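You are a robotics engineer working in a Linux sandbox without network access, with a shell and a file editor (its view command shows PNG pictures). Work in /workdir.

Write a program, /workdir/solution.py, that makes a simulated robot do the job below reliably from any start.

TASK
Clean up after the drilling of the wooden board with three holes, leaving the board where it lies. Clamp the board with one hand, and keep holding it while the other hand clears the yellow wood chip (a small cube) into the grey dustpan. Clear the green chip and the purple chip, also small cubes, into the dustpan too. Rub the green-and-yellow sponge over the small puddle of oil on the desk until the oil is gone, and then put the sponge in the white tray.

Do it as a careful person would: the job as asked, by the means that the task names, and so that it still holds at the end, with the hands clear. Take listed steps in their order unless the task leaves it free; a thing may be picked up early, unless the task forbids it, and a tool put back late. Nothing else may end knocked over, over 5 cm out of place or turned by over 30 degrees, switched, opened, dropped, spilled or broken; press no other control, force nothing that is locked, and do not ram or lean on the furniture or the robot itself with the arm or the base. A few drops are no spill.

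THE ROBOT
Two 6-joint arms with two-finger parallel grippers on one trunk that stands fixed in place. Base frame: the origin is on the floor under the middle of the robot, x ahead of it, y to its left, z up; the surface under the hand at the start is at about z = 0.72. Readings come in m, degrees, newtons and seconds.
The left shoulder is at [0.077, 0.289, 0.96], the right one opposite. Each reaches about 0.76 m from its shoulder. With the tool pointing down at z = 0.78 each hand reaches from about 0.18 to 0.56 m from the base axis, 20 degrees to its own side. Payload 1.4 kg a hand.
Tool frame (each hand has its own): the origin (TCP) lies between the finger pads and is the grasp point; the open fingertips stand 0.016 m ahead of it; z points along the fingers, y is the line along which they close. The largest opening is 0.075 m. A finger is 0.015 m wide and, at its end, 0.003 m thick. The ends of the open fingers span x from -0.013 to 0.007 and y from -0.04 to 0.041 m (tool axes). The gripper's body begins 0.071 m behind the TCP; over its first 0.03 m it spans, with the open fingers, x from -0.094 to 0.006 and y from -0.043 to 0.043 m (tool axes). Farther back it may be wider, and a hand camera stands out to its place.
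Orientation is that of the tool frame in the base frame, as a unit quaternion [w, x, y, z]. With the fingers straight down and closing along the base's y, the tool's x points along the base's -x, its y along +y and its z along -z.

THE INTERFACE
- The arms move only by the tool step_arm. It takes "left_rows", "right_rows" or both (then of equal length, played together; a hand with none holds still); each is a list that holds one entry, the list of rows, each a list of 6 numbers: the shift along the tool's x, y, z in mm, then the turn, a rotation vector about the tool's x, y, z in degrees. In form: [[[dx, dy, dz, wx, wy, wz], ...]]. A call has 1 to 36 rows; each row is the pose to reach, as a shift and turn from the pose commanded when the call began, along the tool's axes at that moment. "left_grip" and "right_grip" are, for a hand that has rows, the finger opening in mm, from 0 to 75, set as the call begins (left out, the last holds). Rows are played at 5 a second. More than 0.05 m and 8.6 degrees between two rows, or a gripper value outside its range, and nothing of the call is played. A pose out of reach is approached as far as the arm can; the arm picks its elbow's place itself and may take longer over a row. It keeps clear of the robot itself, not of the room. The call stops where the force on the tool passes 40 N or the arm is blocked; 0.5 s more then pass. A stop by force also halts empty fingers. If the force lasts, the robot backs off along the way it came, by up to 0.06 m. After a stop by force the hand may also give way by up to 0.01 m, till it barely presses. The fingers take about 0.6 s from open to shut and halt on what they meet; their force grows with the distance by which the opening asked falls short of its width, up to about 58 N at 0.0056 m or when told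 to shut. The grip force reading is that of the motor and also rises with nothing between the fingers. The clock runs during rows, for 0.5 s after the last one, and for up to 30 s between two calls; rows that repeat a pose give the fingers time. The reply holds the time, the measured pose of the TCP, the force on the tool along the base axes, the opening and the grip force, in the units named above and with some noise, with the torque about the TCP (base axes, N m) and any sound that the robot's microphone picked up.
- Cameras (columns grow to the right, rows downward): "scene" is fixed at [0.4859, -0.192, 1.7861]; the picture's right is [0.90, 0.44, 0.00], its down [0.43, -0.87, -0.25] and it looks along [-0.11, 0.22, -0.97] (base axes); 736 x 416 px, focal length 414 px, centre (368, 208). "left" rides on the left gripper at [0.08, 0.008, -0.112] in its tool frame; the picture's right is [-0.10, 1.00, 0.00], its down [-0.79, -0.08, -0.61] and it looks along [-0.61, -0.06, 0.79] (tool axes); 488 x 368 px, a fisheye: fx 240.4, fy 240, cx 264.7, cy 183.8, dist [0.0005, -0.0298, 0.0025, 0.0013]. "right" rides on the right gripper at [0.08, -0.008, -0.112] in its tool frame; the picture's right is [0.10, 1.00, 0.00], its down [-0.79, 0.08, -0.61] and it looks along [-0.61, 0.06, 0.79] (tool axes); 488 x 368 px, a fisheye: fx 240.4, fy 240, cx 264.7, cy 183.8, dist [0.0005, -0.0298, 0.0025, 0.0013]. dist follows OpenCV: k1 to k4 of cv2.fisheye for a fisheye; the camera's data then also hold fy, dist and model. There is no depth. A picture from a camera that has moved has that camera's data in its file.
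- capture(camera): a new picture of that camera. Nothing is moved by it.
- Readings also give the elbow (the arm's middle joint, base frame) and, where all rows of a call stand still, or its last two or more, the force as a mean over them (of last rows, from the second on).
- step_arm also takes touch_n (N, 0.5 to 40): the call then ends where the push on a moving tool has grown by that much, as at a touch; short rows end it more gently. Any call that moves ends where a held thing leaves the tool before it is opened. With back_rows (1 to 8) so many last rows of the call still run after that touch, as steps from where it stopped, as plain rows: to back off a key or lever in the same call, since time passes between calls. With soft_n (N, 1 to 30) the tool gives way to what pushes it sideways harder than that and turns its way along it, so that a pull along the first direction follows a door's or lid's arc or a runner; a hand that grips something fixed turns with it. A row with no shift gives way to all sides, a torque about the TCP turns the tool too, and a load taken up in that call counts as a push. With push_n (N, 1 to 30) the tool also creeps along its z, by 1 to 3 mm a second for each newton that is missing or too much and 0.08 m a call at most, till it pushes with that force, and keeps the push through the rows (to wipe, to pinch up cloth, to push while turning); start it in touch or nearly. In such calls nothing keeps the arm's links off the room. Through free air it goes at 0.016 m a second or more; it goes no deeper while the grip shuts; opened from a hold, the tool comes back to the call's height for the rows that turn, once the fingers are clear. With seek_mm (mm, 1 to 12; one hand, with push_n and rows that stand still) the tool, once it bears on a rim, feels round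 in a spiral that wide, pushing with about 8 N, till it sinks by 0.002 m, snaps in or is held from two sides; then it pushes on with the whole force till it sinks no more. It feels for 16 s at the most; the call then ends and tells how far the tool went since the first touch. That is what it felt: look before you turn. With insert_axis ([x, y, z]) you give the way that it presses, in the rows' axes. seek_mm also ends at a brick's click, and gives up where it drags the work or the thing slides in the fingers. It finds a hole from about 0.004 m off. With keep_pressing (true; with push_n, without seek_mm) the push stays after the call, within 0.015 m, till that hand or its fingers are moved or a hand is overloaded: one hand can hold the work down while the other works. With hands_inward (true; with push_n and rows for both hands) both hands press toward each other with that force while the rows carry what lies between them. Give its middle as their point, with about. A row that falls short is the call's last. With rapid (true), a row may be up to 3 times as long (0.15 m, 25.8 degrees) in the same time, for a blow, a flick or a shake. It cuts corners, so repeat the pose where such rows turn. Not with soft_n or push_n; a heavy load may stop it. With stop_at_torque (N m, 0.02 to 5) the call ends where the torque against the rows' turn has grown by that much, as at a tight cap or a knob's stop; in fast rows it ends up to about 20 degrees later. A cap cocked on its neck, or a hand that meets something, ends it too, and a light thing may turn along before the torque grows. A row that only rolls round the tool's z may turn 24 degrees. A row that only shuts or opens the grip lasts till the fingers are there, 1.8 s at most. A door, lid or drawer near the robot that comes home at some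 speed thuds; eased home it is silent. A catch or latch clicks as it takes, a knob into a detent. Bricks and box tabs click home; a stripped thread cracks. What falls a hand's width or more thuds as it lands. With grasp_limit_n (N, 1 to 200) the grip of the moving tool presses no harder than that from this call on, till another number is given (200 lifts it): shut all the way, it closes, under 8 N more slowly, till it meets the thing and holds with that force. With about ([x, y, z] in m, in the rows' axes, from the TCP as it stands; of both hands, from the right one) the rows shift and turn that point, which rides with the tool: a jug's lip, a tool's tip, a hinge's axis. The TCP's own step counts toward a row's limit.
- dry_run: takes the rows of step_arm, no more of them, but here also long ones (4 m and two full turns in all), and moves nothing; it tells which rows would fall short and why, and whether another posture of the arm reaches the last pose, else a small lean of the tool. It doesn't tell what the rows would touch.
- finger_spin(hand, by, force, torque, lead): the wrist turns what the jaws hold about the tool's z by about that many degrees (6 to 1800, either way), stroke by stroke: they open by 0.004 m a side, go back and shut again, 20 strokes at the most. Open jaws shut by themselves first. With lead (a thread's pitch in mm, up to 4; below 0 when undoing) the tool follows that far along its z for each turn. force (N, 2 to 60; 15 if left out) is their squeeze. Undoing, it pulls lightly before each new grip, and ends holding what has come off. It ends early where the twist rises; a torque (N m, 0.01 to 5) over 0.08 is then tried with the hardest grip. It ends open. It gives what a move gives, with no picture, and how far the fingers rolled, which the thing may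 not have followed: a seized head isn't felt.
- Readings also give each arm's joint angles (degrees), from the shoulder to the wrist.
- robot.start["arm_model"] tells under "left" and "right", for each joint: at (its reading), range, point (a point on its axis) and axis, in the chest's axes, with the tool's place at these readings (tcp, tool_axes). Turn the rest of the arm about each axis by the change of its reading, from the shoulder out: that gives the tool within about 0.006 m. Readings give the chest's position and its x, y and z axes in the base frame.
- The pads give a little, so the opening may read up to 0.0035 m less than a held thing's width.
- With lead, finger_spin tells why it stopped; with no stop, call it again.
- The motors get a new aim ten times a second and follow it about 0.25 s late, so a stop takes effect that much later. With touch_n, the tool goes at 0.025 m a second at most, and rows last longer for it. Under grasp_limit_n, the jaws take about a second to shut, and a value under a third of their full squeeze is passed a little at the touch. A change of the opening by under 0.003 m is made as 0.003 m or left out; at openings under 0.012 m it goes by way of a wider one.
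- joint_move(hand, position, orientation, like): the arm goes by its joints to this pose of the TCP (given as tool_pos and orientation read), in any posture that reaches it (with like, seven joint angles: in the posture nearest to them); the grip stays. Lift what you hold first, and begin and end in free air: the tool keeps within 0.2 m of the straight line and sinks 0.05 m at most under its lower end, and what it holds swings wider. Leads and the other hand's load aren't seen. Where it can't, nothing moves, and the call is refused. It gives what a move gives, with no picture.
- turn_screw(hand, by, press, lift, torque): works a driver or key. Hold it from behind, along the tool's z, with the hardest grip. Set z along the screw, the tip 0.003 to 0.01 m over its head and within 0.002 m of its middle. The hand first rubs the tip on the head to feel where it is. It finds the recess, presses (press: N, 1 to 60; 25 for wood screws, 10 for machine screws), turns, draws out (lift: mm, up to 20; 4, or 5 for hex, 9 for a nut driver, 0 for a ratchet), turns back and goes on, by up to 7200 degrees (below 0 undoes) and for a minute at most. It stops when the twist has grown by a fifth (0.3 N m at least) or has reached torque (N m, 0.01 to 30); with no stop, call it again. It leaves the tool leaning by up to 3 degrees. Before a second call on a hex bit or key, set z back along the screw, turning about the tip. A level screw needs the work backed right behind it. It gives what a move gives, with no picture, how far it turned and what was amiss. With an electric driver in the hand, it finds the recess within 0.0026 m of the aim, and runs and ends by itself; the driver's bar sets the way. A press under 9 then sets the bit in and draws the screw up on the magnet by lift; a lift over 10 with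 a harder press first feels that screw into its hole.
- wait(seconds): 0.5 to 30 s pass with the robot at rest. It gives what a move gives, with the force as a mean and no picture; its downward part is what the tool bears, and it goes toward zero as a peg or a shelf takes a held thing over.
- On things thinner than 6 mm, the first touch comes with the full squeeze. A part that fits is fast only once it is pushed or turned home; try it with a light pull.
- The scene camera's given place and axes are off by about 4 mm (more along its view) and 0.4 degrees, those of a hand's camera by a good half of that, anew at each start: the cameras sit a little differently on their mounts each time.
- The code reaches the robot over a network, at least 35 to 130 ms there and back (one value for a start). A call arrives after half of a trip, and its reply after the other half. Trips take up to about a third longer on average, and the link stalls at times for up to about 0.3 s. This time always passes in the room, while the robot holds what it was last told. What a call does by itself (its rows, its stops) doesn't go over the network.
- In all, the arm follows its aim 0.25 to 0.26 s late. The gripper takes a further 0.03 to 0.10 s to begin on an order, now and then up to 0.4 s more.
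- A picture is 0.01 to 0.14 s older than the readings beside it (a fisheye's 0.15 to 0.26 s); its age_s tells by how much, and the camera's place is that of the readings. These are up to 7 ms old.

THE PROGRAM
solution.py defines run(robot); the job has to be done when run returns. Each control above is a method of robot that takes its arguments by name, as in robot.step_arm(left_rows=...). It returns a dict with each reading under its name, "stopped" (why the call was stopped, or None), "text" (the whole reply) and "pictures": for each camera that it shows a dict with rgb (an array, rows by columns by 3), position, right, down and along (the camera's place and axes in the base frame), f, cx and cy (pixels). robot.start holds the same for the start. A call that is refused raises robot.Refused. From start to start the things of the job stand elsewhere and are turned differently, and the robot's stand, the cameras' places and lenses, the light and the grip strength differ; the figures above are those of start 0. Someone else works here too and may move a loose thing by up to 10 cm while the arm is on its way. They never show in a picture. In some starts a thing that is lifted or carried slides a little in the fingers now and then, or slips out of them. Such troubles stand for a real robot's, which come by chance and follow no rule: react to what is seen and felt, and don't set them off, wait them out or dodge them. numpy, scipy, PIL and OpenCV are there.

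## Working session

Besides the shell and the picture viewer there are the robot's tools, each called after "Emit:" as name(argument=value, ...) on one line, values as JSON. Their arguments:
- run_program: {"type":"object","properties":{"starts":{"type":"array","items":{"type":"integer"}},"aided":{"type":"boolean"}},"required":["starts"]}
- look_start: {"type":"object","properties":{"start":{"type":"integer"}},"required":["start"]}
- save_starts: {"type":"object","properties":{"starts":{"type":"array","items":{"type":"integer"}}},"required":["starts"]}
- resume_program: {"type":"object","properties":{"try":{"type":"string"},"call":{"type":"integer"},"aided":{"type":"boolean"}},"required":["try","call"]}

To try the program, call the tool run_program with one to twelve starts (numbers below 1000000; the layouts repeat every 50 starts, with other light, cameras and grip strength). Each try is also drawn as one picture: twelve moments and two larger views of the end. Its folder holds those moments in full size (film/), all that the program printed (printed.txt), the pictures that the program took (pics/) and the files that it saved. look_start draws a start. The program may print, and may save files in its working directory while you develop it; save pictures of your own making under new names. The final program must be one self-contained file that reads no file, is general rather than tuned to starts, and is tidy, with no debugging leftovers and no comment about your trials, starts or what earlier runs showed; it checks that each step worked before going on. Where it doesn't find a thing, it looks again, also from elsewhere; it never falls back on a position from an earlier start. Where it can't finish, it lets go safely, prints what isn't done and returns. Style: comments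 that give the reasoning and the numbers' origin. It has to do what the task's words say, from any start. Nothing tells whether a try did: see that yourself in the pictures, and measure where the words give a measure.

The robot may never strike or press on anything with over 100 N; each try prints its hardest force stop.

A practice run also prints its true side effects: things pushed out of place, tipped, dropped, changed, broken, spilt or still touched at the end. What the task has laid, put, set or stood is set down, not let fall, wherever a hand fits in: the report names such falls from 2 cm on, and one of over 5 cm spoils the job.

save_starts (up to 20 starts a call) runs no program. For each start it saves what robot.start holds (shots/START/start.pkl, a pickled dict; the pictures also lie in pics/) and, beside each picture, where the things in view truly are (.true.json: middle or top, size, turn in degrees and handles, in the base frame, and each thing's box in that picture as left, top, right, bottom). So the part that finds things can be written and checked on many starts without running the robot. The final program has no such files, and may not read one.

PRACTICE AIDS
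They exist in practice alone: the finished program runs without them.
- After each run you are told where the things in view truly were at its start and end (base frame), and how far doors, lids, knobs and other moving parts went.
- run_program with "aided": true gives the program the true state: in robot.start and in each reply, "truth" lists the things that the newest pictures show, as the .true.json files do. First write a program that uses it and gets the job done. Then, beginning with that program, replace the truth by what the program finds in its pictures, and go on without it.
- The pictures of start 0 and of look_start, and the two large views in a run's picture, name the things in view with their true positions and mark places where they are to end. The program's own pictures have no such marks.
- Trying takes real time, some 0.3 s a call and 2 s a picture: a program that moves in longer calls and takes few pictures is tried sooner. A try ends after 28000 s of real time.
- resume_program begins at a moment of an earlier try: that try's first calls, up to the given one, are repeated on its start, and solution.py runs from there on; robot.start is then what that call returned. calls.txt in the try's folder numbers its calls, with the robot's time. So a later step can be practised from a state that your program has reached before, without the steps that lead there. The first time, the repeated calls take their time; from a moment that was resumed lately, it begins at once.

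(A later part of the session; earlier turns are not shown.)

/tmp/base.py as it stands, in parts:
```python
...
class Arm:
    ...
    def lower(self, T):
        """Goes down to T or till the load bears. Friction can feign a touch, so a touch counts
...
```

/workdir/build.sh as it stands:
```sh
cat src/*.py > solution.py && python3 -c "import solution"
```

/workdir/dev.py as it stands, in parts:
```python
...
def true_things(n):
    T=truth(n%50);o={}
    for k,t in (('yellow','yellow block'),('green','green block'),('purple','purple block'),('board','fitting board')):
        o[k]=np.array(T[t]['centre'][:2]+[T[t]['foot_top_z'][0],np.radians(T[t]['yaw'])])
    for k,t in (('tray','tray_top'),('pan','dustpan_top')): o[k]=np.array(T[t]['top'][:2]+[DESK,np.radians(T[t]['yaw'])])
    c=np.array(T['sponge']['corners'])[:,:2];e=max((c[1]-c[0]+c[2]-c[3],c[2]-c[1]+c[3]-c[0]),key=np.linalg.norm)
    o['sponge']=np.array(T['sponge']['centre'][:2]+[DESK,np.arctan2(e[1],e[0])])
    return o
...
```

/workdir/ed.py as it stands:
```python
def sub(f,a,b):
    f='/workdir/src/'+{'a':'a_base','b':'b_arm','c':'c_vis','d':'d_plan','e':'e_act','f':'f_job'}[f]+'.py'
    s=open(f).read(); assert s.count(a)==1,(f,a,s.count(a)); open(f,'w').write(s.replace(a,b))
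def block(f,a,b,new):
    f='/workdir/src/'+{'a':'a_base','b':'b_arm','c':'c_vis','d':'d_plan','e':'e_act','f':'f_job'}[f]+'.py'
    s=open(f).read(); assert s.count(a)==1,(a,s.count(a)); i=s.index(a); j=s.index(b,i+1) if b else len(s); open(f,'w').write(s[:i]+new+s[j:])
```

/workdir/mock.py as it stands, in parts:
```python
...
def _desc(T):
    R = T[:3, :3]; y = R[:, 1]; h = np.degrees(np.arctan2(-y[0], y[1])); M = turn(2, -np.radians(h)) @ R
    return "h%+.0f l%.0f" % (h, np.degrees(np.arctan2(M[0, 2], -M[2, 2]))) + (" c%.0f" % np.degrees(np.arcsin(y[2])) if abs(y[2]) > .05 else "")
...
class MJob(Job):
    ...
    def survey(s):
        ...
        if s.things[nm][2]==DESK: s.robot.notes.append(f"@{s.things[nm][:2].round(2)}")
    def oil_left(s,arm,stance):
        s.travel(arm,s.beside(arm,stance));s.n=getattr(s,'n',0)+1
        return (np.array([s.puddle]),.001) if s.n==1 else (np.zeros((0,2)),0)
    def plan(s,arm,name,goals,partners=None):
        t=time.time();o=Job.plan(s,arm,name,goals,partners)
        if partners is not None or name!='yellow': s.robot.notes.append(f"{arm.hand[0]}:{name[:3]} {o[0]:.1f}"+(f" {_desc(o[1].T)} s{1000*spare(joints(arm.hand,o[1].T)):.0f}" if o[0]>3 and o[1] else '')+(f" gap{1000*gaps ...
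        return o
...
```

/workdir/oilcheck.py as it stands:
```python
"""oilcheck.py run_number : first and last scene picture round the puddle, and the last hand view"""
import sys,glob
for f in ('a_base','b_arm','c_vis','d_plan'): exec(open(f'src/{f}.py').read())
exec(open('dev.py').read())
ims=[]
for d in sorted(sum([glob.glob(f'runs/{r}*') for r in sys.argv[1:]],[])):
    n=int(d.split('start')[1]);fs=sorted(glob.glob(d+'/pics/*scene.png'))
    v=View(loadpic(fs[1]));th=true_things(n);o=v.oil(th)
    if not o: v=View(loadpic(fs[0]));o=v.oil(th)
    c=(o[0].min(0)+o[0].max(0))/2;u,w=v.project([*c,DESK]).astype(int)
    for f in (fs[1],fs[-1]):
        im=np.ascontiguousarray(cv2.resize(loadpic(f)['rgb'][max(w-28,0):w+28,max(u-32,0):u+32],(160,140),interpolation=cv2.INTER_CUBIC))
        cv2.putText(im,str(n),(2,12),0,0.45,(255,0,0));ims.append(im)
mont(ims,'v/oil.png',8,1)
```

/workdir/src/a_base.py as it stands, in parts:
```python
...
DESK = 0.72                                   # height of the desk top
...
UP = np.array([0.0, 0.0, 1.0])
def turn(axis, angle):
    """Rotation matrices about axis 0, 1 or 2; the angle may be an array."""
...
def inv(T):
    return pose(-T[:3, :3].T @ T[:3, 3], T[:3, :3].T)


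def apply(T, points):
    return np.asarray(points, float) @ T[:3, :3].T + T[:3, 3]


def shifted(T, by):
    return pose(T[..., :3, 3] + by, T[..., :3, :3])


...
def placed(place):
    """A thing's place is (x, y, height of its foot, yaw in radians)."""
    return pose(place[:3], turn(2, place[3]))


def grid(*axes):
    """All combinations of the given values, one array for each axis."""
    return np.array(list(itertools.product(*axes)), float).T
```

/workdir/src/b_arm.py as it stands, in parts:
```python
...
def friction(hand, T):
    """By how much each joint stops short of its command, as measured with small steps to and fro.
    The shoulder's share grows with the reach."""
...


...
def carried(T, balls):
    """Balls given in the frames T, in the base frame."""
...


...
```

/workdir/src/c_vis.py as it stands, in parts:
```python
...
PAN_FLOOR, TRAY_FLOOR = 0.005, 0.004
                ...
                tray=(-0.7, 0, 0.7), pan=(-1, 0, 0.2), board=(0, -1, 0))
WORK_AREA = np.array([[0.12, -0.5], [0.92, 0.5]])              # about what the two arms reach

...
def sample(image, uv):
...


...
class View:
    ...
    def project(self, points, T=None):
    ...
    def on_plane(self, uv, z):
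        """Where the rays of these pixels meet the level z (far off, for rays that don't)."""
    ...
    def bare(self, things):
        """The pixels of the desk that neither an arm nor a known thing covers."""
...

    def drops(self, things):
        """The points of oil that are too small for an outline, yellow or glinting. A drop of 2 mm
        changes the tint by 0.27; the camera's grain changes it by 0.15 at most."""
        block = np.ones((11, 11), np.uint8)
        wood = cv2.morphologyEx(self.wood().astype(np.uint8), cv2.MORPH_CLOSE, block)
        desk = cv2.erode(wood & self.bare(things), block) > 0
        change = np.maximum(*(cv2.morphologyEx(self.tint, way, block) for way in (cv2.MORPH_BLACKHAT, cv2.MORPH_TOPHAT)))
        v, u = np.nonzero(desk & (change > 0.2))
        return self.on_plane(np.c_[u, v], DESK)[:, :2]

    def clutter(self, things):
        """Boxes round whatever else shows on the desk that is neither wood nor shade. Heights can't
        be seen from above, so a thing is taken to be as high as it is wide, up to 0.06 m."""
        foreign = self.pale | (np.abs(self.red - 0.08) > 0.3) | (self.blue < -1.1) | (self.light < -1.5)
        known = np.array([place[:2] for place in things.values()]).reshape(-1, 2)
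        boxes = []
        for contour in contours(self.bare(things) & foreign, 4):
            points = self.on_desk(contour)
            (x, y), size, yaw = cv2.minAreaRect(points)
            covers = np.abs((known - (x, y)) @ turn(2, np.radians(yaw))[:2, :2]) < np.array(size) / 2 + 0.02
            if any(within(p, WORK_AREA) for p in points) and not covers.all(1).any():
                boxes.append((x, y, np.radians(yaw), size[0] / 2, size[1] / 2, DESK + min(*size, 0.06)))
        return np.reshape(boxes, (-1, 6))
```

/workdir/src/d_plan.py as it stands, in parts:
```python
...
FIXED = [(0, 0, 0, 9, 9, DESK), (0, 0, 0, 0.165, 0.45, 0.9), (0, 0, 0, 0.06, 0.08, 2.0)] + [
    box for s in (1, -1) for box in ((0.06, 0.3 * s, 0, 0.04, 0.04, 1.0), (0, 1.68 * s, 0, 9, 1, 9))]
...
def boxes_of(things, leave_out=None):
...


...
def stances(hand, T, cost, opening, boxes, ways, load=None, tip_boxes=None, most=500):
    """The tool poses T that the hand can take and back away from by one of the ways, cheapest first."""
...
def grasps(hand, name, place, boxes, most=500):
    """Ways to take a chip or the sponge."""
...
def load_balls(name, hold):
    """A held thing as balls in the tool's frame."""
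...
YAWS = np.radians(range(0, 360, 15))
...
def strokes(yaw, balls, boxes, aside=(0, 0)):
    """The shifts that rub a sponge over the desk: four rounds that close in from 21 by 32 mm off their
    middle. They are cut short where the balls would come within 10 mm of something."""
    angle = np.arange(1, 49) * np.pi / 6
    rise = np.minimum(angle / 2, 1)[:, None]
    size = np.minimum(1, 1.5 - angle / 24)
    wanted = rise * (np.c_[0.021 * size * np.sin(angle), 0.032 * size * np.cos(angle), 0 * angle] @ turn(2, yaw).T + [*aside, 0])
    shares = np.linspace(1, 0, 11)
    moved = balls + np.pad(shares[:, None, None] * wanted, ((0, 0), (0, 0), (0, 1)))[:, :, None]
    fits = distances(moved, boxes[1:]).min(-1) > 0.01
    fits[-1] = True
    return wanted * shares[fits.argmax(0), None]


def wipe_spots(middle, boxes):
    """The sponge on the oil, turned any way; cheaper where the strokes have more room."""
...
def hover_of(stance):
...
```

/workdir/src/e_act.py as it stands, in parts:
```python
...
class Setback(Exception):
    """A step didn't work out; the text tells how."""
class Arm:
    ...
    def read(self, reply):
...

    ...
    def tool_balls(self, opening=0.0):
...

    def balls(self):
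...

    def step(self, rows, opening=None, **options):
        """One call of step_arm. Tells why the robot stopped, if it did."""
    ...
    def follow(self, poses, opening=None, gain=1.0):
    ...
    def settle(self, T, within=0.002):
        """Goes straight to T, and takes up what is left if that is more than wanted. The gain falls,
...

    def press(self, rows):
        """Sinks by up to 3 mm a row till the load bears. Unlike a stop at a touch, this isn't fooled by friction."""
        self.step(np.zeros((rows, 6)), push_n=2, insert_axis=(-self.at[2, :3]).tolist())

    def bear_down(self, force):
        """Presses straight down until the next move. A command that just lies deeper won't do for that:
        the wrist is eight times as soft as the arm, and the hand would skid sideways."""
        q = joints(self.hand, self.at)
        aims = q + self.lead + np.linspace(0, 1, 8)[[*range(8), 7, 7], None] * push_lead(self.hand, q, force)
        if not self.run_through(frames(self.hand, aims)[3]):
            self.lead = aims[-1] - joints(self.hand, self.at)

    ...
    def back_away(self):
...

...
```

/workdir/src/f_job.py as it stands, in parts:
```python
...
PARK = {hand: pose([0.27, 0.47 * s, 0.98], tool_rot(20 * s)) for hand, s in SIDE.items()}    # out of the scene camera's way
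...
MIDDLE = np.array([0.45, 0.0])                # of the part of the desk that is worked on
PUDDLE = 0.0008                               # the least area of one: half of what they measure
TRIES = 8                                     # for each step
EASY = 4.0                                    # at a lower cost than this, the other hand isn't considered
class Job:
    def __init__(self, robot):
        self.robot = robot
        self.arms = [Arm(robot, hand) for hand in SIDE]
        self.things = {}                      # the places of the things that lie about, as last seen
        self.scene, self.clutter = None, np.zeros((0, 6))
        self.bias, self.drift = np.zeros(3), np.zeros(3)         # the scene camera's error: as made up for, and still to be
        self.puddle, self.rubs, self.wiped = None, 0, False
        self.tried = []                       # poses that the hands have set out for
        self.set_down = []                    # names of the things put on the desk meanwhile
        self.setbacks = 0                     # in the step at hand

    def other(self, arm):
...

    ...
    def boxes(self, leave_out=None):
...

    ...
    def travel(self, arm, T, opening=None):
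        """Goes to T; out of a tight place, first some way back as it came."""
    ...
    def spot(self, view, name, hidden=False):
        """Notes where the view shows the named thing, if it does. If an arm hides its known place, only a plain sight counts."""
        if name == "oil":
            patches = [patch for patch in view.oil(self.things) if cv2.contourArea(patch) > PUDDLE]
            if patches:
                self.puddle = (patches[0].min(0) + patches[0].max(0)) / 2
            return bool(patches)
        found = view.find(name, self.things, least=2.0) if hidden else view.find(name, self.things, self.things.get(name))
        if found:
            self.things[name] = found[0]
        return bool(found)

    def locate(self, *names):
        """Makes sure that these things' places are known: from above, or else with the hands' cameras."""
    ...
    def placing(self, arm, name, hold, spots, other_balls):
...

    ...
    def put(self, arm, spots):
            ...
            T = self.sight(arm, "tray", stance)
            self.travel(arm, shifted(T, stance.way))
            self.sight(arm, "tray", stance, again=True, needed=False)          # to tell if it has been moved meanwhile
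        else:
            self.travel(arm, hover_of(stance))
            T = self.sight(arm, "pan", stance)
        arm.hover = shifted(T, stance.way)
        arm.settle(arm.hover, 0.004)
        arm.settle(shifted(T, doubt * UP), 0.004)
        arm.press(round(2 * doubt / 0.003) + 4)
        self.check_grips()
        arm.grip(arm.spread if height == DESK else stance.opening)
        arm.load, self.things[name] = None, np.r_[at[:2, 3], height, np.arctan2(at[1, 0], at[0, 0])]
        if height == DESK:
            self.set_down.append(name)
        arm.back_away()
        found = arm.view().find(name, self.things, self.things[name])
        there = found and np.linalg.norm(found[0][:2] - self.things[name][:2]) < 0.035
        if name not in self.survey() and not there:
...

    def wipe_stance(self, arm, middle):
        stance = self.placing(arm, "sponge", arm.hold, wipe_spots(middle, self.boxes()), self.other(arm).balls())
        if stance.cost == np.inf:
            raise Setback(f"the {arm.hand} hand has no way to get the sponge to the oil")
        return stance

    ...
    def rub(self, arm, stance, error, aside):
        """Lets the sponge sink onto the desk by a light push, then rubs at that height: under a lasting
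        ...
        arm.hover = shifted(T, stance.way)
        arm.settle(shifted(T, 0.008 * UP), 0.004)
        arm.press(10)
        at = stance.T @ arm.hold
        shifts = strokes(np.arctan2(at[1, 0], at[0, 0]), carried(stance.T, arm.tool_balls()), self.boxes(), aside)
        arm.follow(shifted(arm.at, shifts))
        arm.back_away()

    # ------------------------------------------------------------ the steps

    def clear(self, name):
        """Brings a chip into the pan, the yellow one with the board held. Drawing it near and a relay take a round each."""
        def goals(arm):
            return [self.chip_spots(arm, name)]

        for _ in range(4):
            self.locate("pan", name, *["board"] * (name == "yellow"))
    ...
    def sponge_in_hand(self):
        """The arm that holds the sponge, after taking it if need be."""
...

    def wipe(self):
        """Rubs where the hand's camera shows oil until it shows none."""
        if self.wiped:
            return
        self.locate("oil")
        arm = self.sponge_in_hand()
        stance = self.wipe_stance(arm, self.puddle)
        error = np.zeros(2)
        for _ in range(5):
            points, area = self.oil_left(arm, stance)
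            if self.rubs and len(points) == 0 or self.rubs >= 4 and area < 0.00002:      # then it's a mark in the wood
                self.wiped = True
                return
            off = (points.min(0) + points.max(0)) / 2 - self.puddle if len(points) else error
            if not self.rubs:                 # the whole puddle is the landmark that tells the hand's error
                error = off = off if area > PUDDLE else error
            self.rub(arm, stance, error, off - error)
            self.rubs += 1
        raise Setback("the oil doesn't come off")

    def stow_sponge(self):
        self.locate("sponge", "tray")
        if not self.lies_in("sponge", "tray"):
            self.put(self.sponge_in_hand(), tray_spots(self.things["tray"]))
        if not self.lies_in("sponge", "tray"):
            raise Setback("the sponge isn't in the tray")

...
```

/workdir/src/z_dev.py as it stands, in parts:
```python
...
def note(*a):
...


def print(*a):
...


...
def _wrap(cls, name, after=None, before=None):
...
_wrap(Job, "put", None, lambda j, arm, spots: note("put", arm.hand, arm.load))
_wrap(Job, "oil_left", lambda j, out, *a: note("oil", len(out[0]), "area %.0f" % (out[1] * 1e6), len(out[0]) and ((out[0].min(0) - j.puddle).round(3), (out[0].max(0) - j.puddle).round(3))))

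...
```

```bash
cd /workdir; cp -r src old/src_031; cat > e1.py <<'EOF'
from ed import *
block('c','    def drops(self','    def clutter(','''    def stains(self, things, middle):
        """The points near middle where the tint changes sharply, as at the rim of what is left of a puddle.
        A fleck of 8 mm changes it by 0.23 in the scene picture; the wood's and the camera's grain by 0.09 at most."""
        change = cv2.morphologyEx(self.tint, cv2.MORPH_GRADIENT, np.ones((5, 5)))
        v, u = np.nonzero((change > 0.13) & (cv2.erode(self.bare(things).astype(np.uint8), np.ones((5, 5), np.uint8)) > 0))
        points = self.on_plane(np.c_[u, v], DESK)[:, :2]
        return points[np.linalg.norm(points - middle, axis=1) < PUDDLE_RADIUS]

    def hides(self, balls, middle):
        """Whether any of the balls is in the way of the view of a puddle."""
        depth = apply(inv(self.T), np.vstack([balls[:, :3], [*middle, DESK]]))[:, 2]
        off = np.linalg.norm(self.project(balls[:, :3]) - self.project([*middle, DESK]), axis=1) / self.f[0]
        return np.any(off < (balls[:, 3] + 0.015) / depth[:-1] + PUDDLE_RADIUS / depth[-1])

''')
sub('c','''WORK_AREA = ''','''PUDDLE_AREA, PUDDLE_RADIUS = 0.0008, 0.045    # half of what the puddles measure; 7 mm more than they reach
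WORK_AREA = ''')
sub('f','''PUDDLE = 0.0008                               # the least area of one: half of what they measure
''','')
sub('f','cv2.contourArea(patch) > PUDDLE]','cv2.contourArea(patch) > PUDDLE_AREA]')
block('f','    def wipe_stance(','    # ------------------------------------------------------------ the steps','''    def rub(self, arm, stance, aside):
        """Lets the sponge sink onto the desk by a light push, then rubs at that height, round a point that lies
        aside from the stance. Under a lasting push it would sink to the fingertips and drag."""
        self.travel(arm, hover_of(stance))
        arm.hover = hover_of(stance)
        arm.lower(stance.T, 0.02)
        at = stance.T @ arm.hold
        shifts = strokes(np.arctan2(at[1, 0], at[0, 0]), carried(stance.T, arm.tool_balls()), self.boxes(), aside)
        arm.follow(shifted(arm.at, shifts))
        arm.back_away()

    def oil_left(self, arm, stance):
        """Takes the sponge out of the scene camera's way, and gives the points of oil that this sees."""
        far, angle = grid((0.13, 0.17, 0.21), YAWS)
        T = shifted(hover_of(stance), far[:, None] * turn(2, angle)[..., 0])
        cost = 10 * np.linalg.norm(T[:, :2, 3] - MIDDLE, axis=1)             # over the desk, in case it slips
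        options = stances(arm.hand, T, cost, arm.opening, self.boxes(), [0 * UP], load_balls("sponge", arm.hold))
        self.travel(arm, next((option.T for option in options if not self.scene.hides(option.balls, self.puddle)), PARK[arm.hand]))
        self.survey()
        return self.scene.stains(self.things, self.puddle)

''')
block('f','    def wipe(self)','    def stow_sponge(','''    def wipe(self):
        """Rubs until no oil shows; twice at least, for drops that are too fine to be seen."""
        while not self.wiped and self.rubs < TRIES:
            self.locate("oil")
            arm = self.sponge_in_hand()
            stance = self.placing(arm, "sponge", arm.hold, wipe_spots(self.puddle, self.boxes()), self.other(arm).balls())
            if stance.cost == np.inf:
                raise Setback(f"the {arm.hand} hand has no way to get the sponge to the oil")
            self.rub(arm, stance, max(self.flecks, key=np.linalg.norm, default=(0, 0)))
            self.rubs += 1
            self.flecks = self.oil_left(arm, stance) - self.puddle
            self.wiped = self.rubs >= 2 and len(self.flecks) == 0

''')
sub('f','''        self.puddle, self.rubs, self.wiped = None, 0, False
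''','''        self.puddle, self.flecks = None, []   # the oil's middle, and from there the points of it that a rub has left
        self.rubs, self.wiped = 0, False
''')
sub('f','''        arm.settle(shifted(T, doubt * UP), 0.004)
        arm.press(round(2 * doubt / 0.003) + 4)
''','''        arm.lower(T, doubt)
''')
block('e','    def press(self','    def bear_down(','''    def lower(self, T, doubt):
        """Sets the load down at T, whose height may be off by doubt: from there it sinks by up to 3 mm
        a row till the load bears. Unlike a stop at a touch, this isn't fooled by friction."""
        self.settle(shifted(T, doubt * UP), 0.004)
        self.step(np.zeros((round(2 * doubt / 0.003) + 4, 6)), push_n=2, insert_axis=(-self.at[2, :3]).tolist())

''')
sub('d','close in from 21 by 32 mm off their','close in from 26 by 37 mm off their')
sub('d','np.c_[0.021 * size * np.sin(angle), 0.032 * size','np.c_[0.026 * size * np.sin(angle), 0.037 * size')
EOF
python e1.py
python - <<'EOF'
s=open('/workdir/src/z_dev.py').read()
a=s.index('_wrap(Job, "oil_left"');b=s.index('\n',a)
s=s[:a]+'''_wrap(Job, "oil_left", lambda j, out, *a: note("oil", len(out), "open %.2f" % sample(j.scene.bare(j.things).astype(np.float32), j.scene.project(np.c_[j.puddle + 0.04 * turn(2, YAWS)[:, :2, 0], 0 * YAWS + DESK])).mean(), len(out) and ((out.min(0) - j.puddle).round(3), (out.max(0) - j.puddle).round(3))))'''+s[b:]
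open('/workdir/src/z_dev.py','w').write(s)
s=open('/workdir/mock.py').read()
a=s.index("    def oil_left(");b=s.index("    def plan(")
s=s[:a]+'''    def oil_left(s,arm,stance):
        Job.oil_left(s,arm,stance)
        if s.rubs==1: s.robot.notes.append(f"look{arm.at[:3,3].round(2)}")
        return np.zeros((0,2))
'''+s[b:]
open('/workdir/mock.py','w').write(s)
EOF
export OMP_NUM_THREADS=1 OPENBLAS_NUM_THREADS=1; (python mock.py $(seq 0 2 49) > m0.txt 2>&1 &  python mock.py $(seq 1 2 49) > m1.txt 2>&1; wait); cat m0.txt m1.txt | sort -n | sed 's/^\([0-9]*\) .*| \(r:spo [0-9]\)/\1 \2/' | cut -c1-150 | paste - -
```

```text
0 r:spo 1.2 | look[ 0.49 -0.13  0.82] | ok  2s	1 r:spo 1.5 | look[ 0.47 -0.07  0.82] | ok  3s
2 r:spo 1.2 | look[ 0.47 -0.15  0.82] | ok ['purple'] 6s	3 r:spo 1.2 | look[0.39 0.05 0.82] | ok ['purple'] 9s
4 r:spo 1.2 | look[0.46 0.01 0.82] | ok  2s	5 r:spo 1.2 | look[0.41 0.04 0.82] | ok  2s
6 r:spo 3.8 h-1 l5 s88 | look[0.38 0.04 0.82] | ok  5s	7 r:spo 1.5 | look[0.33 0.04 0.82] | ok  2s
8 r:spo 1.5 | look[ 0.46 -0.03  0.82] | ok  2s	9 r:spo 4.6 h+47 l20 s66 | l:spo inf | look[ 0.45 -0.09  0.82] | ok  2s
10 r:spo 1.2 | look[0.31 0.05 0.82] | ok  4s	11 r:spo 1.2 | look[ 0.4  -0.    0.82] | ok ['purple'] 4s
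12 r:spo 1.2 | look[0.34 0.05 0.82] | ok  7s	13 r:spo 3.9 h+93 l30 s11 | look[ 0.47 -0.01  0.82] | ok  5s
14 r:spo 3.6 h+71 l35 s12 | look[0.43 0.07 0.82] | ok  2s	15 r:spo 2.0 | look[ 0.47 -0.04  0.82] | ok  2s
16 r:spo 1.3 | look[ 0.44 -0.12  0.82] | ok ['purple'] 4s	17 r:spo 1.2 | look[ 0.47 -0.08  0.82] | ok  2s
18 r:spo 1.2 | look[ 0.45 -0.03  0.82] | ok  2s	19 r:spo 1.2 | look[0.4  0.05 0.82] | ok ['purple'] 5s
20 r:spo 1.2 | look[0.42 0.05 0.82] | ok  5s	21 r:spo 1.3 | look[ 0.51 -0.05  0.82] | ok  2s
22 r:spo 1.3 | look[0.39 0.05 0.82] | ok  2s	23 r:spo 1.2 | look[ 0.51 -0.13  0.82] | ok  2s
24 r:spo 1.3 | look[0.42 0.03 0.82] | ok  3s	25 r:spo 1.8 | look[0.42 0.   0.82] | ok ['purple'] 6s
26 r:spo 1.3 | look[ 0.46 -0.05  0.82] | ok  2s	27 r:spo 1.4 | look[0.46 0.08 0.82] | ok  3s
28 r:spo 1.3 | look[0.32 0.04 0.82] | ok  8s	29 r:spo 1.6 | look[ 0.52 -0.08  0.82] | ok  2s
30 r:spo 1.3 | look[ 0.33 -0.18  0.82] | ok ['purple'] 9s	31 r:spo 1.2 | look[ 0.46 -0.19  0.82] | ok  2s
32 r:spo 1.3 | look[ 0.46 -0.12  0.82] | ok  4s	33 r:spo 1.3 | look[0.44 0.05 0.82] | ok  2s
34 r:spo 1.3 | look[0.43 0.04 0.82] | ok  2s	35 r:spo 1.2 | look[0.31 0.02 0.82] | ok  9s
36 r:spo 1.6 | look[0.47 0.05 0.82] | ok  3s	37 r:spo 1.3 | look[ 0.55 -0.13  0.82] | ok  2s
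38 r:spo 1.3 | look[ 0.47 -0.12  0.82] | ok  2s	39 r:spo 1.2 | look[0.39 0.05 0.82] | ok  6s
40 r:spo 2.1 | look[ 0.46 -0.07  0.81] | ok  2s	41 r:spo 1.2 | look[ 0.43 -0.06  0.82] | ok  2s
42 r:spo 1.2 | look[0.44 0.01 0.82] | ok  2s	43 r:spo 1.2 | look[0.46 0.04 0.82] | ok  4s
44 r:spo 1.4 | look[ 0.44 -0.12  0.82] | ok  6s	45 r:spo 1.2 | look[0.38 0.04 0.82] | ok  2s
46 r:spo 1.4 | look[ 0.46 -0.08  0.82] | ok  4s	47 r:spo 1.2 | look[0.32 0.05 0.82] | ok  2s
48 r:spo 1.9 | look[0.38 0.04 0.82] | ok  2s	49 r:spo 1.2 | look[ 0.45 -0.17  0.82] | ok ['purple'] 4s
```

```bash
cd /workdir; export OMP_NUM_THREADS=1 OPENBLAS_NUM_THREADS=1; cat > t56.py <<'EOF'
import sys
src=open('mock.py').read().split("if __name__")[0]; exec(src)
for n in (0,1,2,3,8,29):
    th=true_things(n);t=th['tray'];out=[]
    for dx,dy,a in ((0,0,0),(.015,0,0),(0,.006,0),(0,.012,0),(0,0,10),(0,0,25),(0,0,60)):
        p=np.r_[apply(placed(t),[dx,dy,TRAY_FLOOR]),t[3]+np.radians(a)]
        g=grasps('right','sponge',p,FIXED+boxes_of(th,'sponge'))
        out.append('%.1f %s'%(g[0].cost,_desc(g[0].T)) if g else '-')
    print(n,out)
EOF
python t56.py; sh build.sh
```

```text
0 ['1.2 h+75 l10', '1.2 h+75 l10', '-', '-', '1.3 h+85 l10', '0.7 h+100 l15', '0.0 h-45 l20']
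1 ['1.2 h+86 l10', '1.2 h+86 l10', '-', '-', '1.3 h+96 l10', '0.7 h+111 l15', '0.0 h-34 l15']
2 ['1.2 h+91 l10', '1.2 h+91 l10', '-', '-', '1.3 h-79 l10', '0.7 h-64 l15', '0.0 h-29 l20']
3 ['1.2 h+31 l10', '1.2 h+31 l10', '-', '-', '1.3 h+41 l10', '0.7 h+56 l15', '0.0 h-89 l20']
8 ['3.9 h-0 l0', '1.3 h-0 l0', '-', '-', '2.8 h+10 l0', '1.9 h+25 l0', '0.0 h+60 l20']
29 ['1.2 h+5 l10', '1.2 h+5 l10', '-', '-', '1.3 h+15 l10', '0.7 h+30 l15', '0.0 h+65 l20']
```

Emit:
run_program(starts=[456,414,416,417,421,423,426,432,434,435,438,441])

```text
start 456: the program ran to its end; ended at 297 s after 150 calls; force stops 0; side effects: none; picture: runs/032_start456/film.png
truly, at the start (base frame, m): fitting board middle [0.484, -0.173, 0.733], turned -17.0 degrees; yellow block middle [0.463, -0.24, 0.761], turned 28.0 degrees; dustpan top [0.515, 0.22, 0.725], turned -175.0 degrees; green block middle [0.45, 0.034, 0.735], turned 125.0 degrees; purple block middle [0.556, 0.041, 0.735], turned 91.0 degrees; sponge middle [0.487, -0.327, 0.736]; tray top [0.332, -0.264, 0.724], turned 77.0 degrees; sorting tray middle [0.332, -0.264, 0.736], turned 77.0 degrees; dustpan middle [0.553, 0.224, 0.752], turned -175.0 degrees
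truly, at the end (base frame, m): fitting board middle [0.484, -0.172, 0.733], turned -18.0 degrees; yellow block middle [0.52, 0.216, 0.739], turned 133.0 degrees; dustpan top [0.515, 0.22, 0.725], turned -175.0 degrees; green block middle [0.516, 0.278, 0.739], turned 150.0 degrees; purple block middle [0.518, 0.161, 0.739], turned 16.0 degrees; sponge middle [0.334, -0.264, 0.74]; tray top [0.332, -0.264, 0.724], turned 77.0 degrees; sorting tray middle [0.332, -0.264, 0.736], turned 77.0 degrees; USB cable middle [0.311, 0.66, 0.722]; USB cable connector middle [0.316, 0.67, 0.723], turned 0.0 degrees; USB cable connector middle [0.257, 0.718, 0.723], turned 180.0 degrees; dustpan middle [0.553, 0.224, 0.752], turned -175.0 degrees; ream of paper middle [0.62, 0.57, 0.746], turned 170.0 degrees
truly, parts that move: top black filing cabinet drawer slides from 0 (shut) to 415 (open) mm: 0 at the start, 0 to 0 on the way, 0 at the end
Setback: as the left hand sees the yellow, it can't get there this way
The job is done.

start 414: the program ran to its end; ended at 221 s after 121 calls; force stops 0; side effects: none; picture: runs/032_start414/film.png
truly, at the start (base frame, m): fitting board middle [0.47, -0.039, 0.733], turned 177.0 degrees; yellow block middle [0.474, 0.031, 0.761], turned -138.0 degrees; dustpan top [0.443, 0.247, 0.725], turned -166.0 degrees; green block middle [0.295, 0.02, 0.735], turned 83.0 degrees; purple block middle [0.603, 0.027, 0.735], turned 3.0 degrees; sponge middle [0.618, -0.273, 0.736]; tray top [0.332, -0.258, 0.724], turned 42.0 degrees; sorting tray middle [0.332, -0.258, 0.736], turned 42.0 degrees; dustpan middle [0.48, 0.256, 0.752], turned -166.0 degrees
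truly, at the end (base frame, m): fitting board middle [0.469, -0.039, 0.733], turned 177.0 degrees; yellow block middle [0.442, 0.245, 0.739], turned -165.0 degrees; dustpan top [0.443, 0.247, 0.725], turned -166.0 degrees; green block middle [0.42, 0.306, 0.739], turned -164.0 degrees; purple block middle [0.465, 0.185, 0.739], turned -45.0 degrees; sponge middle [0.337, -0.26, 0.74]; tray top [0.332, -0.258, 0.724], turned 42.0 degrees; sorting tray middle [0.332, -0.258, 0.736], turned 42.0 degrees; dustpan middle [0.48, 0.256, 0.752], turned -166.0 degrees; ream of paper middle [0.62, 0.57, 0.746], turned 170.0 degrees
truly, parts that move: top black filing cabinet drawer slides from 0 (shut) to 415 (open) mm: 0 at the start, 0 to 0 on the way, 0 at the end; pedestal top drawer slides from 0 (shut) to 400 (open) mm: 0 at the start, 0 to 0 on the way, 0 at the end
The job is done.

start 416: the program ran to its end; ended at 267 s after 143 calls; force stops 0; side effects: none; picture: runs/032_start416/film.png
truly, at the start (base frame, m): fitting board middle [0.48, 0.01, 0.733], turned 180.0 degrees; yellow block middle [0.48, 0.08, 0.761], turned -135.0 degrees; dustpan top [0.48, 0.25, 0.725], turned 0.0 degrees; green block middle [0.396, 0.049, 0.735], turned -146.0 degrees; purple block middle [0.639, -0.033, 0.735], turned 95.0 degrees; sponge middle [0.487, -0.18, 0.736]; tray top [0.333, -0.181, 0.724], turned -23.0 degrees; sorting tray middle [0.333, -0.181, 0.736], turned -23.0 degrees; dustpan middle [0.442, 0.25, 0.752], turned 0.0 degrees
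truly, at the end (base frame, m): fitting board middle [0.478, 0.009, 0.733], turned -180.0 degrees; yellow block middle [0.483, 0.258, 0.739], turned 89.0 degrees; dustpan top [0.48, 0.25, 0.725], turned 0.0 degrees; green block middle [0.476, 0.322, 0.739], turned 135.0 degrees; purple block middle [0.483, 0.194, 0.739], turned -150.0 degrees; sponge middle [0.327, -0.176, 0.74]; tray top [0.333, -0.181, 0.724], turned -23.0 degrees; USB cable middle [0.311, 0.71, 0.722]; USB cable connector middle [0.316, 0.72, 0.723], turned 0.0 degrees; sorting tray middle [0.333, -0.181, 0.736], turned -23.0 degrees; dustpan middle [0.442, 0.25, 0.752], turned 0.0 degrees; USB cable connector middle [0.257, 0.768, 0.723], turned 180.0 degrees; ream of paper middle [0.62, 0.62, 0.746], turned 170.0 degrees
The job is done.

start 417: the program ran to its end; ended at 214 s after 117 calls; force stops 0; side effects: none; picture: runs/032_start417/film.png
truly, at the start (base frame, m): fitting board middle [0.417, -0.044, 0.733], turned -180.0 degrees; yellow block middle [0.417, 0.026, 0.761], turned -135.0 degrees; dustpan top [0.473, 0.326, 0.725], turned 95.0 degrees; green block middle [0.228, 0.031, 0.735], turned 6.0 degrees; purple block middle [0.582, -0.016, 0.735], turned -71.0 degrees; sponge middle [0.526, -0.14, 0.736]; tray top [0.291, -0.239, 0.724], turned 80.0 degrees; sorting tray middle [0.291, -0.239, 0.736], turned 80.0 degrees; dustpan middle [0.476, 0.288, 0.752], turned 95.0 degrees; eraser middle [0.7, 0.0, 0.726], turned 180.0 degrees
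truly, at the end (base frame, m): fitting board middle [0.416, -0.045, 0.733], turned 180.0 degrees; yellow block middle [0.476, 0.322, 0.739], turned -135.0 degrees; dustpan top [0.473, 0.326, 0.725], turned 95.0 degrees; green block middle [0.405, 0.316, 0.739], turned 75.0 degrees; purple block middle [0.533, 0.332, 0.739], turned 15.0 degrees; sponge middle [0.296, -0.23, 0.74]; tray top [0.291, -0.239, 0.724], turned 80.0 degrees; sorting tray middle [0.291, -0.239, 0.736], turned 80.0 degrees; dustpan middle [0.476, 0.288, 0.752], turned 95.0 degrees; ream of paper middle [0.57, 0.62, 0.746], turned 170.0 degrees
truly, parts that move: top black filing cabinet drawer slides from 0 (shut) to 415 (open) mm: 0 at the start, 0 to 0 on the way, 0 at the end
The job is done.

start 421: the program ran to its end; ended at 225 s after 119 calls; force stops 0; side effects: none; picture: runs/032_start421/film.png
truly, at the start (base frame, m): fitting board middle [0.48, -0.04, 0.733], turned 180.0 degrees; yellow block middle [0.48, 0.03, 0.761], turned -135.0 degrees; dustpan top [0.534, 0.237, 0.725], turned 5.0 degrees; green block middle [0.407, 0.023, 0.735], turned -177.0 degrees; purple block middle [0.591, 0.009, 0.735], turned -83.0 degrees; sponge middle [0.619, -0.164, 0.736]; tray top [0.393, -0.234, 0.724], turned 175.0 degrees; sorting tray middle [0.393, -0.234, 0.736], turned 175.0 degrees; dustpan middle [0.496, 0.234, 0.752], turned 5.0 degrees
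truly, at the end (base frame, m): fitting board middle [0.479, -0.038, 0.733], turned 179.0 degrees; yellow block middle [0.534, 0.238, 0.739], turned -120.0 degrees; dustpan top [0.536, 0.237, 0.725], turned 5.0 degrees; green block middle [0.54, 0.174, 0.739], turned 106.0 degrees; purple block middle [0.527, 0.305, 0.739], turned -149.0 degrees; sponge middle [0.403, -0.227, 0.74]; tray top [0.393, -0.234, 0.724], turned 175.0 degrees; USB cable middle [0.311, 0.66, 0.722]; USB cable connector middle [0.316, 0.67, 0.723], turned 0.0 degrees; USB cable connector middle [0.257, 0.718, 0.723], turned 180.0 degrees; sorting tray middle [0.393, -0.234, 0.736], turned 175.0 degrees; ream of paper middle [0.62, 0.57, 0.746], turned 170.0 degrees; dustpan middle [0.498, 0.233, 0.752], turned 5.0 degrees
The job is done.

start 423: the program ran to its end; ended at 227 s after 124 calls; force stops 0; side effects: none; picture: runs/032_start423/film.png
truly, at the start (base frame, m): fitting board middle [0.505, -0.07, 0.733], turned 89.0 degrees; yellow block middle [0.575, -0.072, 0.761], turned 134.0 degrees; dustpan top [0.381, 0.282, 0.725], turned 179.0 degrees; green block middle [0.297, 0.095, 0.735], turned 179.0 degrees; purple block middle [0.564, 0.054, 0.735], turned -9.0 degrees; sponge middle [0.452, -0.317, 0.736]; tray top [0.301, -0.288, 0.724], turned 100.0 degrees; sorting tray middle [0.301, -0.288, 0.736], turned 100.0 degrees; dustpan middle [0.419, 0.282, 0.752], turned 179.0 degrees; eraser middle [0.7, -0.05, 0.726], turned 180.0 degrees
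truly, at the end (base frame, m): fitting board middle [0.506, -0.069, 0.733], turned 89.0 degrees; yellow block middle [0.379, 0.282, 0.739], turned 151.0 degrees; dustpan top [0.381, 0.282, 0.725], turned 179.0 degrees; green block middle [0.384, 0.34, 0.739], turned 16.0 degrees; purple block middle [0.375, 0.217, 0.739], turned -44.0 degrees; sponge middle [0.299, -0.286, 0.74]; tray top [0.301, -0.288, 0.724], turned 100.0 degrees; sorting tray middle [0.301, -0.288, 0.736], turned 100.0 degrees; dustpan middle [0.419, 0.282, 0.752], turned 179.0 degrees; ream of paper middle [0.57, 0.57, 0.746], turned 170.0 degrees
truly, parts that move: top black filing cabinet drawer slides from 0 (shut) to 415 (open) mm: 0 at the start, 0 to 0 on the way, 0 at the end
The job is done.

start 426: the program ran to its end; ended at 225 s after 122 calls; force stops 0; side effects: none; picture: runs/032_start426/film.png
truly, at the start (base frame, m): fitting board middle [0.544, -0.066, 0.733], turned 98.0 degrees; yellow block middle [0.613, -0.056, 0.761], turned 143.0 degrees; dustpan top [0.589, 0.227, 0.725], turned -25.0 degrees; green block middle [0.359, 0.027, 0.735], turned -175.0 degrees; purple block middle [0.596, 0.026, 0.735], turned -103.0 degrees; sponge middle [0.517, -0.215, 0.736]; tray top [0.376, -0.238, 0.724], turned 103.0 degrees; sorting tray middle [0.376, -0.238, 0.736], turned 103.0 degrees; dustpan middle [0.555, 0.243, 0.752], turned -25.0 degrees
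truly, at the end (base frame, m): fitting board middle [0.546, -0.067, 0.733], turned 98.0 degrees; yellow block middle [0.598, 0.223, 0.739], turned 118.0 degrees; dustpan top [0.589, 0.227, 0.725], turned -25.0 degrees; green block middle [0.569, 0.193, 0.739], turned -46.0 degrees; purple block middle [0.614, 0.282, 0.739], turned -61.0 degrees; sponge middle [0.381, -0.245, 0.74]; tray top [0.376, -0.238, 0.724], turned 103.0 degrees; sorting tray middle [0.376, -0.238, 0.736], turned 103.0 degrees; ream of paper middle [0.62, 0.57, 0.746], turned 170.0 degrees
The job is done.

start 432: the program ran to its end; ended at 232 s after 120 calls; force stops 0; side effects: none; picture: runs/032_start432/film.png
truly, at the start (base frame, m): fitting board middle [0.521, -0.103, 0.733], turned 99.0 degrees; yellow block middle [0.59, -0.093, 0.761], turned 144.0 degrees; dustpan top [0.518, 0.236, 0.725], turned 168.0 degrees; green block middle [0.389, 0.024, 0.735], turned 97.0 degrees; purple block middle [0.593, -0.022, 0.735], turned 90.0 degrees; sponge middle [0.615, -0.275, 0.736]; tray top [0.358, -0.288, 0.724], turned -2.0 degrees; sorting tray middle [0.358, -0.288, 0.736], turned -2.0 degrees; dustpan middle [0.555, 0.228, 0.752], turned 168.0 degrees
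truly, at the end (base frame, m): fitting board middle [0.521, -0.103, 0.733], turned 99.0 degrees; yellow block middle [0.522, 0.239, 0.739], turned 133.0 degrees; dustpan top [0.518, 0.236, 0.725], turned 168.0 degrees; green block middle [0.49, 0.198, 0.739], turned 135.0 degrees; purple block middle [0.535, 0.291, 0.739], turned -163.0 degrees; sponge middle [0.358, -0.287, 0.74]; tray top [0.36, -0.288, 0.724], turned -2.0 degrees; sorting tray middle [0.36, -0.288, 0.736], turned -2.0 degrees; USB cable middle [0.311, 0.66, 0.722]; USB cable connector middle [0.316, 0.67, 0.723], turned 0.0 degrees; USB cable connector middle [0.257, 0.718, 0.723], turned 180.0 degrees; dustpan middle [0.555, 0.228, 0.752], turned 168.0 degrees; ream of paper middle [0.62, 0.57, 0.746], turned 170.0 degrees
truly, parts that move: top black filing cabinet drawer slides from 0 (shut) to 415 (open) mm: 0 at the start, 0 to 0 on the way, 0 at the end
The job is done.

start 434: the program ran to its end; ended at 226 s after 122 calls; force stops 0; side effects: none; picture: runs/032_start434/film.png
truly, at the start (base frame, m): fitting board middle [0.53, -0.04, 0.733], turned 180.0 degrees; yellow block middle [0.53, 0.03, 0.761], turned -135.0 degrees; dustpan top [0.589, 0.257, 0.725], turned -4.0 degrees; green block middle [0.359, 0.006, 0.735], turned 106.0 degrees; purple block middle [0.615, 0.013, 0.735], turned 105.0 degrees; sponge middle [0.588, -0.237, 0.736]; tray top [0.415, -0.279, 0.724], turned 90.0 degrees; sorting tray middle [0.415, -0.279, 0.736], turned 90.0 degrees; dustpan middle [0.551, 0.26, 0.752], turned -4.0 degrees
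truly, at the end (base frame, m): fitting board middle [0.531, -0.04, 0.733], turned 180.0 degrees; yellow block middle [0.593, 0.258, 0.739], turned -121.0 degrees; dustpan top [0.589, 0.257, 0.725], turned -4.0 degrees; green block middle [0.585, 0.188, 0.739], turned 75.0 degrees; purple block middle [0.583, 0.307, 0.739], turned 149.0 degrees; sponge middle [0.415, -0.279, 0.74]; tray top [0.415, -0.279, 0.724], turned 90.0 degrees; USB cable middle [0.361, 0.66, 0.722]; USB cable connector middle [0.366, 0.669, 0.723], turned 0.0 degrees; sorting tray middle [0.415, -0.279, 0.736], turned 90.0 degrees; USB cable connector middle [0.307, 0.718, 0.723], turned 180.0 degrees
truly, parts that move: top black filing cabinet drawer slides from 0 (shut) to 415 (open) mm: 0 at the start, 0 to 0 on the way, 0 at the end; pedestal top drawer slides from 0 (shut) to 400 (open) mm: 0 at the start, 0 to 0 on the way, 0 at the end
The job is done.

start 435: the program ran to its end; ended at 234 s after 123 calls; force stops 0; side effects: none; picture: runs/032_start435/film.png
truly, at the start (base frame, m): fitting board middle [0.446, -0.102, 0.733], turned 3.0 degrees; yellow block middle [0.45, -0.172, 0.761], turned 48.0 degrees; dustpan top [0.446, 0.191, 0.725], turned 8.0 degrees; green block middle [0.302, -0.008, 0.735], turned -50.0 degrees; purple block middle [0.531, -0.074, 0.735], turned -153.0 degrees; sponge middle [0.505, -0.277, 0.736]; tray top [0.272, -0.337, 0.724], turned 87.0 degrees; sorting tray middle [0.272, -0.337, 0.736], turned 87.0 degrees; dustpan middle [0.409, 0.185, 0.752], turned 8.0 degrees
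truly, at the end (base frame, m): fitting board middle [0.446, -0.102, 0.733], turned 3.0 degrees; yellow block middle [0.458, 0.192, 0.739], turned 135.0 degrees; dustpan top [0.446, 0.191, 0.725], turned 8.0 degrees; green block middle [0.453, 0.126, 0.739], turned 151.0 degrees; purple block middle [0.436, 0.25, 0.739], turned -14.0 degrees; sponge middle [0.277, -0.332, 0.74]; tray top [0.272, -0.337, 0.724], turned 87.0 degrees; sorting tray middle [0.272, -0.337, 0.736], turned 87.0 degrees; USB cable middle [0.261, 0.61, 0.722]; USB cable connector middle [0.266, 0.62, 0.723], turned 0.0 degrees; USB cable connector middle [0.207, 0.668, 0.723], turned 180.0 degrees; ream of paper middle [0.57, 0.52, 0.746], turned 170.0 degrees; dustpan middle [0.409, 0.185, 0.752], turned 8.0 degrees
truly, parts that move: top black filing cabinet drawer slides from 0 (shut) to 415 (open) mm: 0 at the start, 0 to 0 on the way, 0 at the end
The job is done.

start 438: the program ran to its end; ended at 222 s after 121 calls; force stops 0; side effects: none; picture: runs/032_start438/film.png
truly, at the start (base frame, m): fitting board middle [0.545, -0.097, 0.733], turned -120.0 degrees; yellow block middle [0.484, -0.062, 0.761], turned -75.0 degrees; dustpan top [0.493, 0.245, 0.725], turned 157.0 degrees; green block middle [0.279, 0.048, 0.735], turned 43.0 degrees; purple block middle [0.644, 0.016, 0.735], turned -163.0 degrees; sponge middle [0.604, -0.296, 0.736]; tray top [0.339, -0.258, 0.724], turned -173.0 degrees; sorting tray middle [0.339, -0.258, 0.736], turned -173.0 degrees; dustpan middle [0.527, 0.23, 0.752], turned 157.0 degrees
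truly, at the end (base frame, m): fitting board middle [0.542, -0.095, 0.733], turned -120.0 degrees; yellow block middle [0.491, 0.247, 0.739], turned -1.0 degrees; dustpan top [0.496, 0.245, 0.725], turned 158.0 degrees; green block middle [0.52, 0.303, 0.739], turned -105.0 degrees; purple block middle [0.473, 0.2, 0.739], turned 104.0 degrees; sponge middle [0.344, -0.255, 0.74]; tray top [0.339, -0.258, 0.724], turned -173.0 degrees; USB cable middle [0.311, 0.66, 0.722]; USB cable connector middle [0.316, 0.67, 0.723], turned 0.0 degrees; sorting tray middle [0.339, -0.258, 0.736], turned -173.0 degrees; USB cable connector middle [0.257, 0.718, 0.723], turned 180.0 degrees; dustpan middle [0.531, 0.231, 0.752], turned 158.0 degrees; ream of paper middle [0.62, 0.57, 0.746], turned 170.0 degrees
The job is done.

start 441: the program ran to its end; ended at 217 s after 120 calls; force stops 0; side effects: none; picture: runs/032_start441/film.png
truly, at the start (base frame, m): fitting board middle [0.501, -0.048, 0.733], turned 102.0 degrees; yellow block middle [0.57, -0.034, 0.761], turned 147.0 degrees; dustpan top [0.443, 0.274, 0.725], turned 171.0 degrees; green block middle [0.312, 0.083, 0.735], turned 154.0 degrees; purple block middle [0.588, 0.084, 0.735], turned -71.0 degrees; sponge middle [0.498, -0.208, 0.736]; tray top [0.306, -0.19, 0.724], turned -171.0 degrees; sorting tray middle [0.306, -0.19, 0.736], turned -171.0 degrees; dustpan middle [0.48, 0.268, 0.752], turned 171.0 degrees
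truly, at the end (base frame, m): fitting board middle [0.501, -0.047, 0.733], turned 101.0 degrees; yellow block middle [0.448, 0.272, 0.739], turned -134.0 degrees; dustpan top [0.443, 0.274, 0.725], turned 171.0 degrees; green block middle [0.447, 0.338, 0.739], turned -104.0 degrees; purple block middle [0.433, 0.205, 0.739], turned -90.0 degrees; sponge middle [0.311, -0.185, 0.74]; tray top [0.306, -0.19, 0.724], turned -171.0 degrees; USB cable middle [0.261, 0.71, 0.722]; dustpan middle [0.48, 0.268, 0.752], turned 171.0 degrees; USB cable connector middle [0.266, 0.72, 0.723], turned 0.0 degrees; sorting tray middle [0.306, -0.19, 0.736], turned -171.0 degrees; USB cable connector middle [0.207, 0.768, 0.723], turned 180.0 degrees; ream of paper middle [0.57, 0.62, 0.746], turned 170.0 degrees
The job is done.
```

```bash
cd /workdir; python oilcheck.py 032; for d in runs/032*; do echo -n "${d:14} "; grep "^oil" $d/log.txt | cut -c4-90 | tr '\n' ';'; echo; done; sed -n '/plan right sponge/,$p' runs/032_start414/log.txt | grep -v "capture\|^survey" | cut -c1-120 | sed -n 9,40p
```

```text
414  0 open 1.00 0; 0 open 1.00 0;
416  0 open 1.00 0; 0 open 1.00 0;
417  0 open 1.00 0; 0 open 1.00 0;
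421  0 open 1.00 0; 0 open 1.00 0;
423  0 open 1.00 0; 0 open 1.00 0;
426  0 open 1.00 0; 0 open 1.00 0;
432  0 open 1.00 0; 0 open 1.00 0;
434  0 open 1.00 0; 0 open 1.00 0;
435  0 open 1.00 0; 0 open 1.00 0;
438  0 open 1.00 0; 0 open 1.00 0;
441  0 open 1.00 0; 0 open 1.00 0;
456  0 open 1.00 0; 0 open 1.00 0;
  [85] 149.5 r n1 at [ 0.621 -0.287  0.784] e [1.7 0.2 3.6] 0.7 F [ 4. -0.  1.] o 74.7 g 0.1  
  [86] 150.6 r n1 at [ 0.62  -0.288  0.783] e [ 1.2 -0.8  3.1] 0.5 F [-3. -0.  1.] o 74.7 g 0.1  
sight sponge [-5.9 -2.   0. ] -0.2 dz 4.3 tilt [-0.  -0.5] share 1.00
  [88] 151.8 r n1 at [ 0.611 -0.289  0.772] e [-2.2  0.1 -4.2] 0.7 F [ 5. -1. -1.] o 74.7 g 0.1  
  [89] 152.8 r n1 at [ 0.614 -0.289  0.779] e [1.1 0.2 2.8] 0.2 F [12. -2. -2.] o 74.7 g 0.0  
  [90] 154.2 r n3 at [ 0.614 -0.29   0.753] e [ 0.9 -0.7  2.1] 0.4 F [1. 1. 2.] o 74.7 g 0.0  
arrived sponge
  [92] 158.0 r n1 at [ 0.615 -0.289  0.754]  F [0. 0. 1.] o 44.0 g 5.8 ['grasp_limit_n'] stopped in row 1 (right hand): 
  [93] 159.6 r n4 at [ 0.612 -0.289  0.797] e [-1.5  0.1 -4.3] 0.2 F [ 2. -0. -2.] o 44.0 g 5.1  
  [94] 163.9 r n17 at [ 0.34  -0.08   0.818] e [ 0.9 -0.9  2.8] 0.5 F [0. 0. 3.] o 44.0 g 5.3  
  [95] 165.7 r n5 at [ 0.339 -0.079  0.764] e [-0.2  0.2 -1.5] 0.4 F [-0.  0.  2.] o 44.0 g 5.0  
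  [96] 169.8 r n17 at [ 0.34  -0.077  0.754]  F [-2. -1.  6.] o 44.2 g 5.8 ['push_n'] 
  [97] 172.1 r n48 at [ 0.356 -0.101  0.76 ] e [ 20.1 -40.6   5. ] 3.1 F [ 0. -1.  0.] o 44.0 g 4.5  stopped in row 7 (r
  [98] 176.8 r n19 at [ 0.334 -0.072  0.754] e [ -1.9 -11.2  -0.8] 2.8 F [-3. -5.  6.] o 44.2 g 5.6  
  [99] 178.8 r n6 at [ 0.338 -0.072  0.812] e [-1.3  6.8 -3. ] 2.2 F [-0.  1. -3.] o 44.0 g 4.8  
  [100] 181.5 r n9 at [ 0.51  -0.079  0.815] e [ 0.8  0.1 -0.7] 0.5 F [ 0. -0.  2.] o 44.0 g 5.1  
oil 0 open 1.00 0
  [102] 184.3 r n9 at [ 0.338 -0.084  0.816] e [0.6 1.4 1. ] 0.2 F [-0. -0.  1.] o 44.0 g 5.5  
  [103] 186.2 r n5 at [ 0.338 -0.086  0.765] e [-0.1  0.  -0.2] 0.2 F [0. 1. 0.] o 44.0 g 5.4  
  [104] 190.2 r n17 at [ 0.34  -0.084  0.754]  F [-1. -0.  6.] o 44.2 g 6.0 ['push_n'] 
  [105] 192.6 r n48 at [ 0.349 -0.112  0.76 ] e [ 14.  -44.    5.6] 2.8 F [-1. -0.  0.] o 44.0 g 5.3  stopped in row 7 (
  [106] 197.1 r n18 at [ 0.336 -0.081  0.753] e [  0.5 -12.6  -0.8] 3.1 F [-1. -4.  5.] o 44.2 g 5.8  
  [107] 199.1 r n6 at [ 0.335 -0.078  0.814] e [-3.1  7.6 -1.8] 2.7 F [-1.  0. -3.] o 44.0 g 5.3  
  [108] 201.6 r n8 at [ 0.507 -0.086  0.814] e [-0.4 -0.3 -1.8] 0.4 F [-6. -2.  1.] o 44.0 g 4.7  
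oil 0 open 1.00 0
put right sponge
  [110] 206.0 r n17 at [ 0.372 -0.361  0.831] e [2.3 1.6 4.3] 0.5 F [ 4.  0. -1.] o 44.0 g 4.9  
sight tray [-0.5  0.2  0. ] -1.0 dz -2.9 tilt [0.5 1.6] share 1.00
  [112] 208.1 r n5 at [ 0.324 -0.268  0.83 ] e [-1.1 -0.5  0.4] 0.4 F [ 3. -1. -0.] o 44.0 g 4.4  
sight tray [-1.1  5.8  0. ] 0.0 dz -2.1 tilt [-0.2  0.1] share 1.00
  [114] 210.3 r n6 at [ 0.325 -0.268  0.765] e [ 0.1  0.2 -2.1] 0.1 F [-1. -1.  0.] o 44.0 g 5.0  
  [115] 212.7 r n9 at [ 0.326 -0.268  0.758]  F [-1. -1.  5.] o 44.0 g 5.8 ['push_n'] 
```

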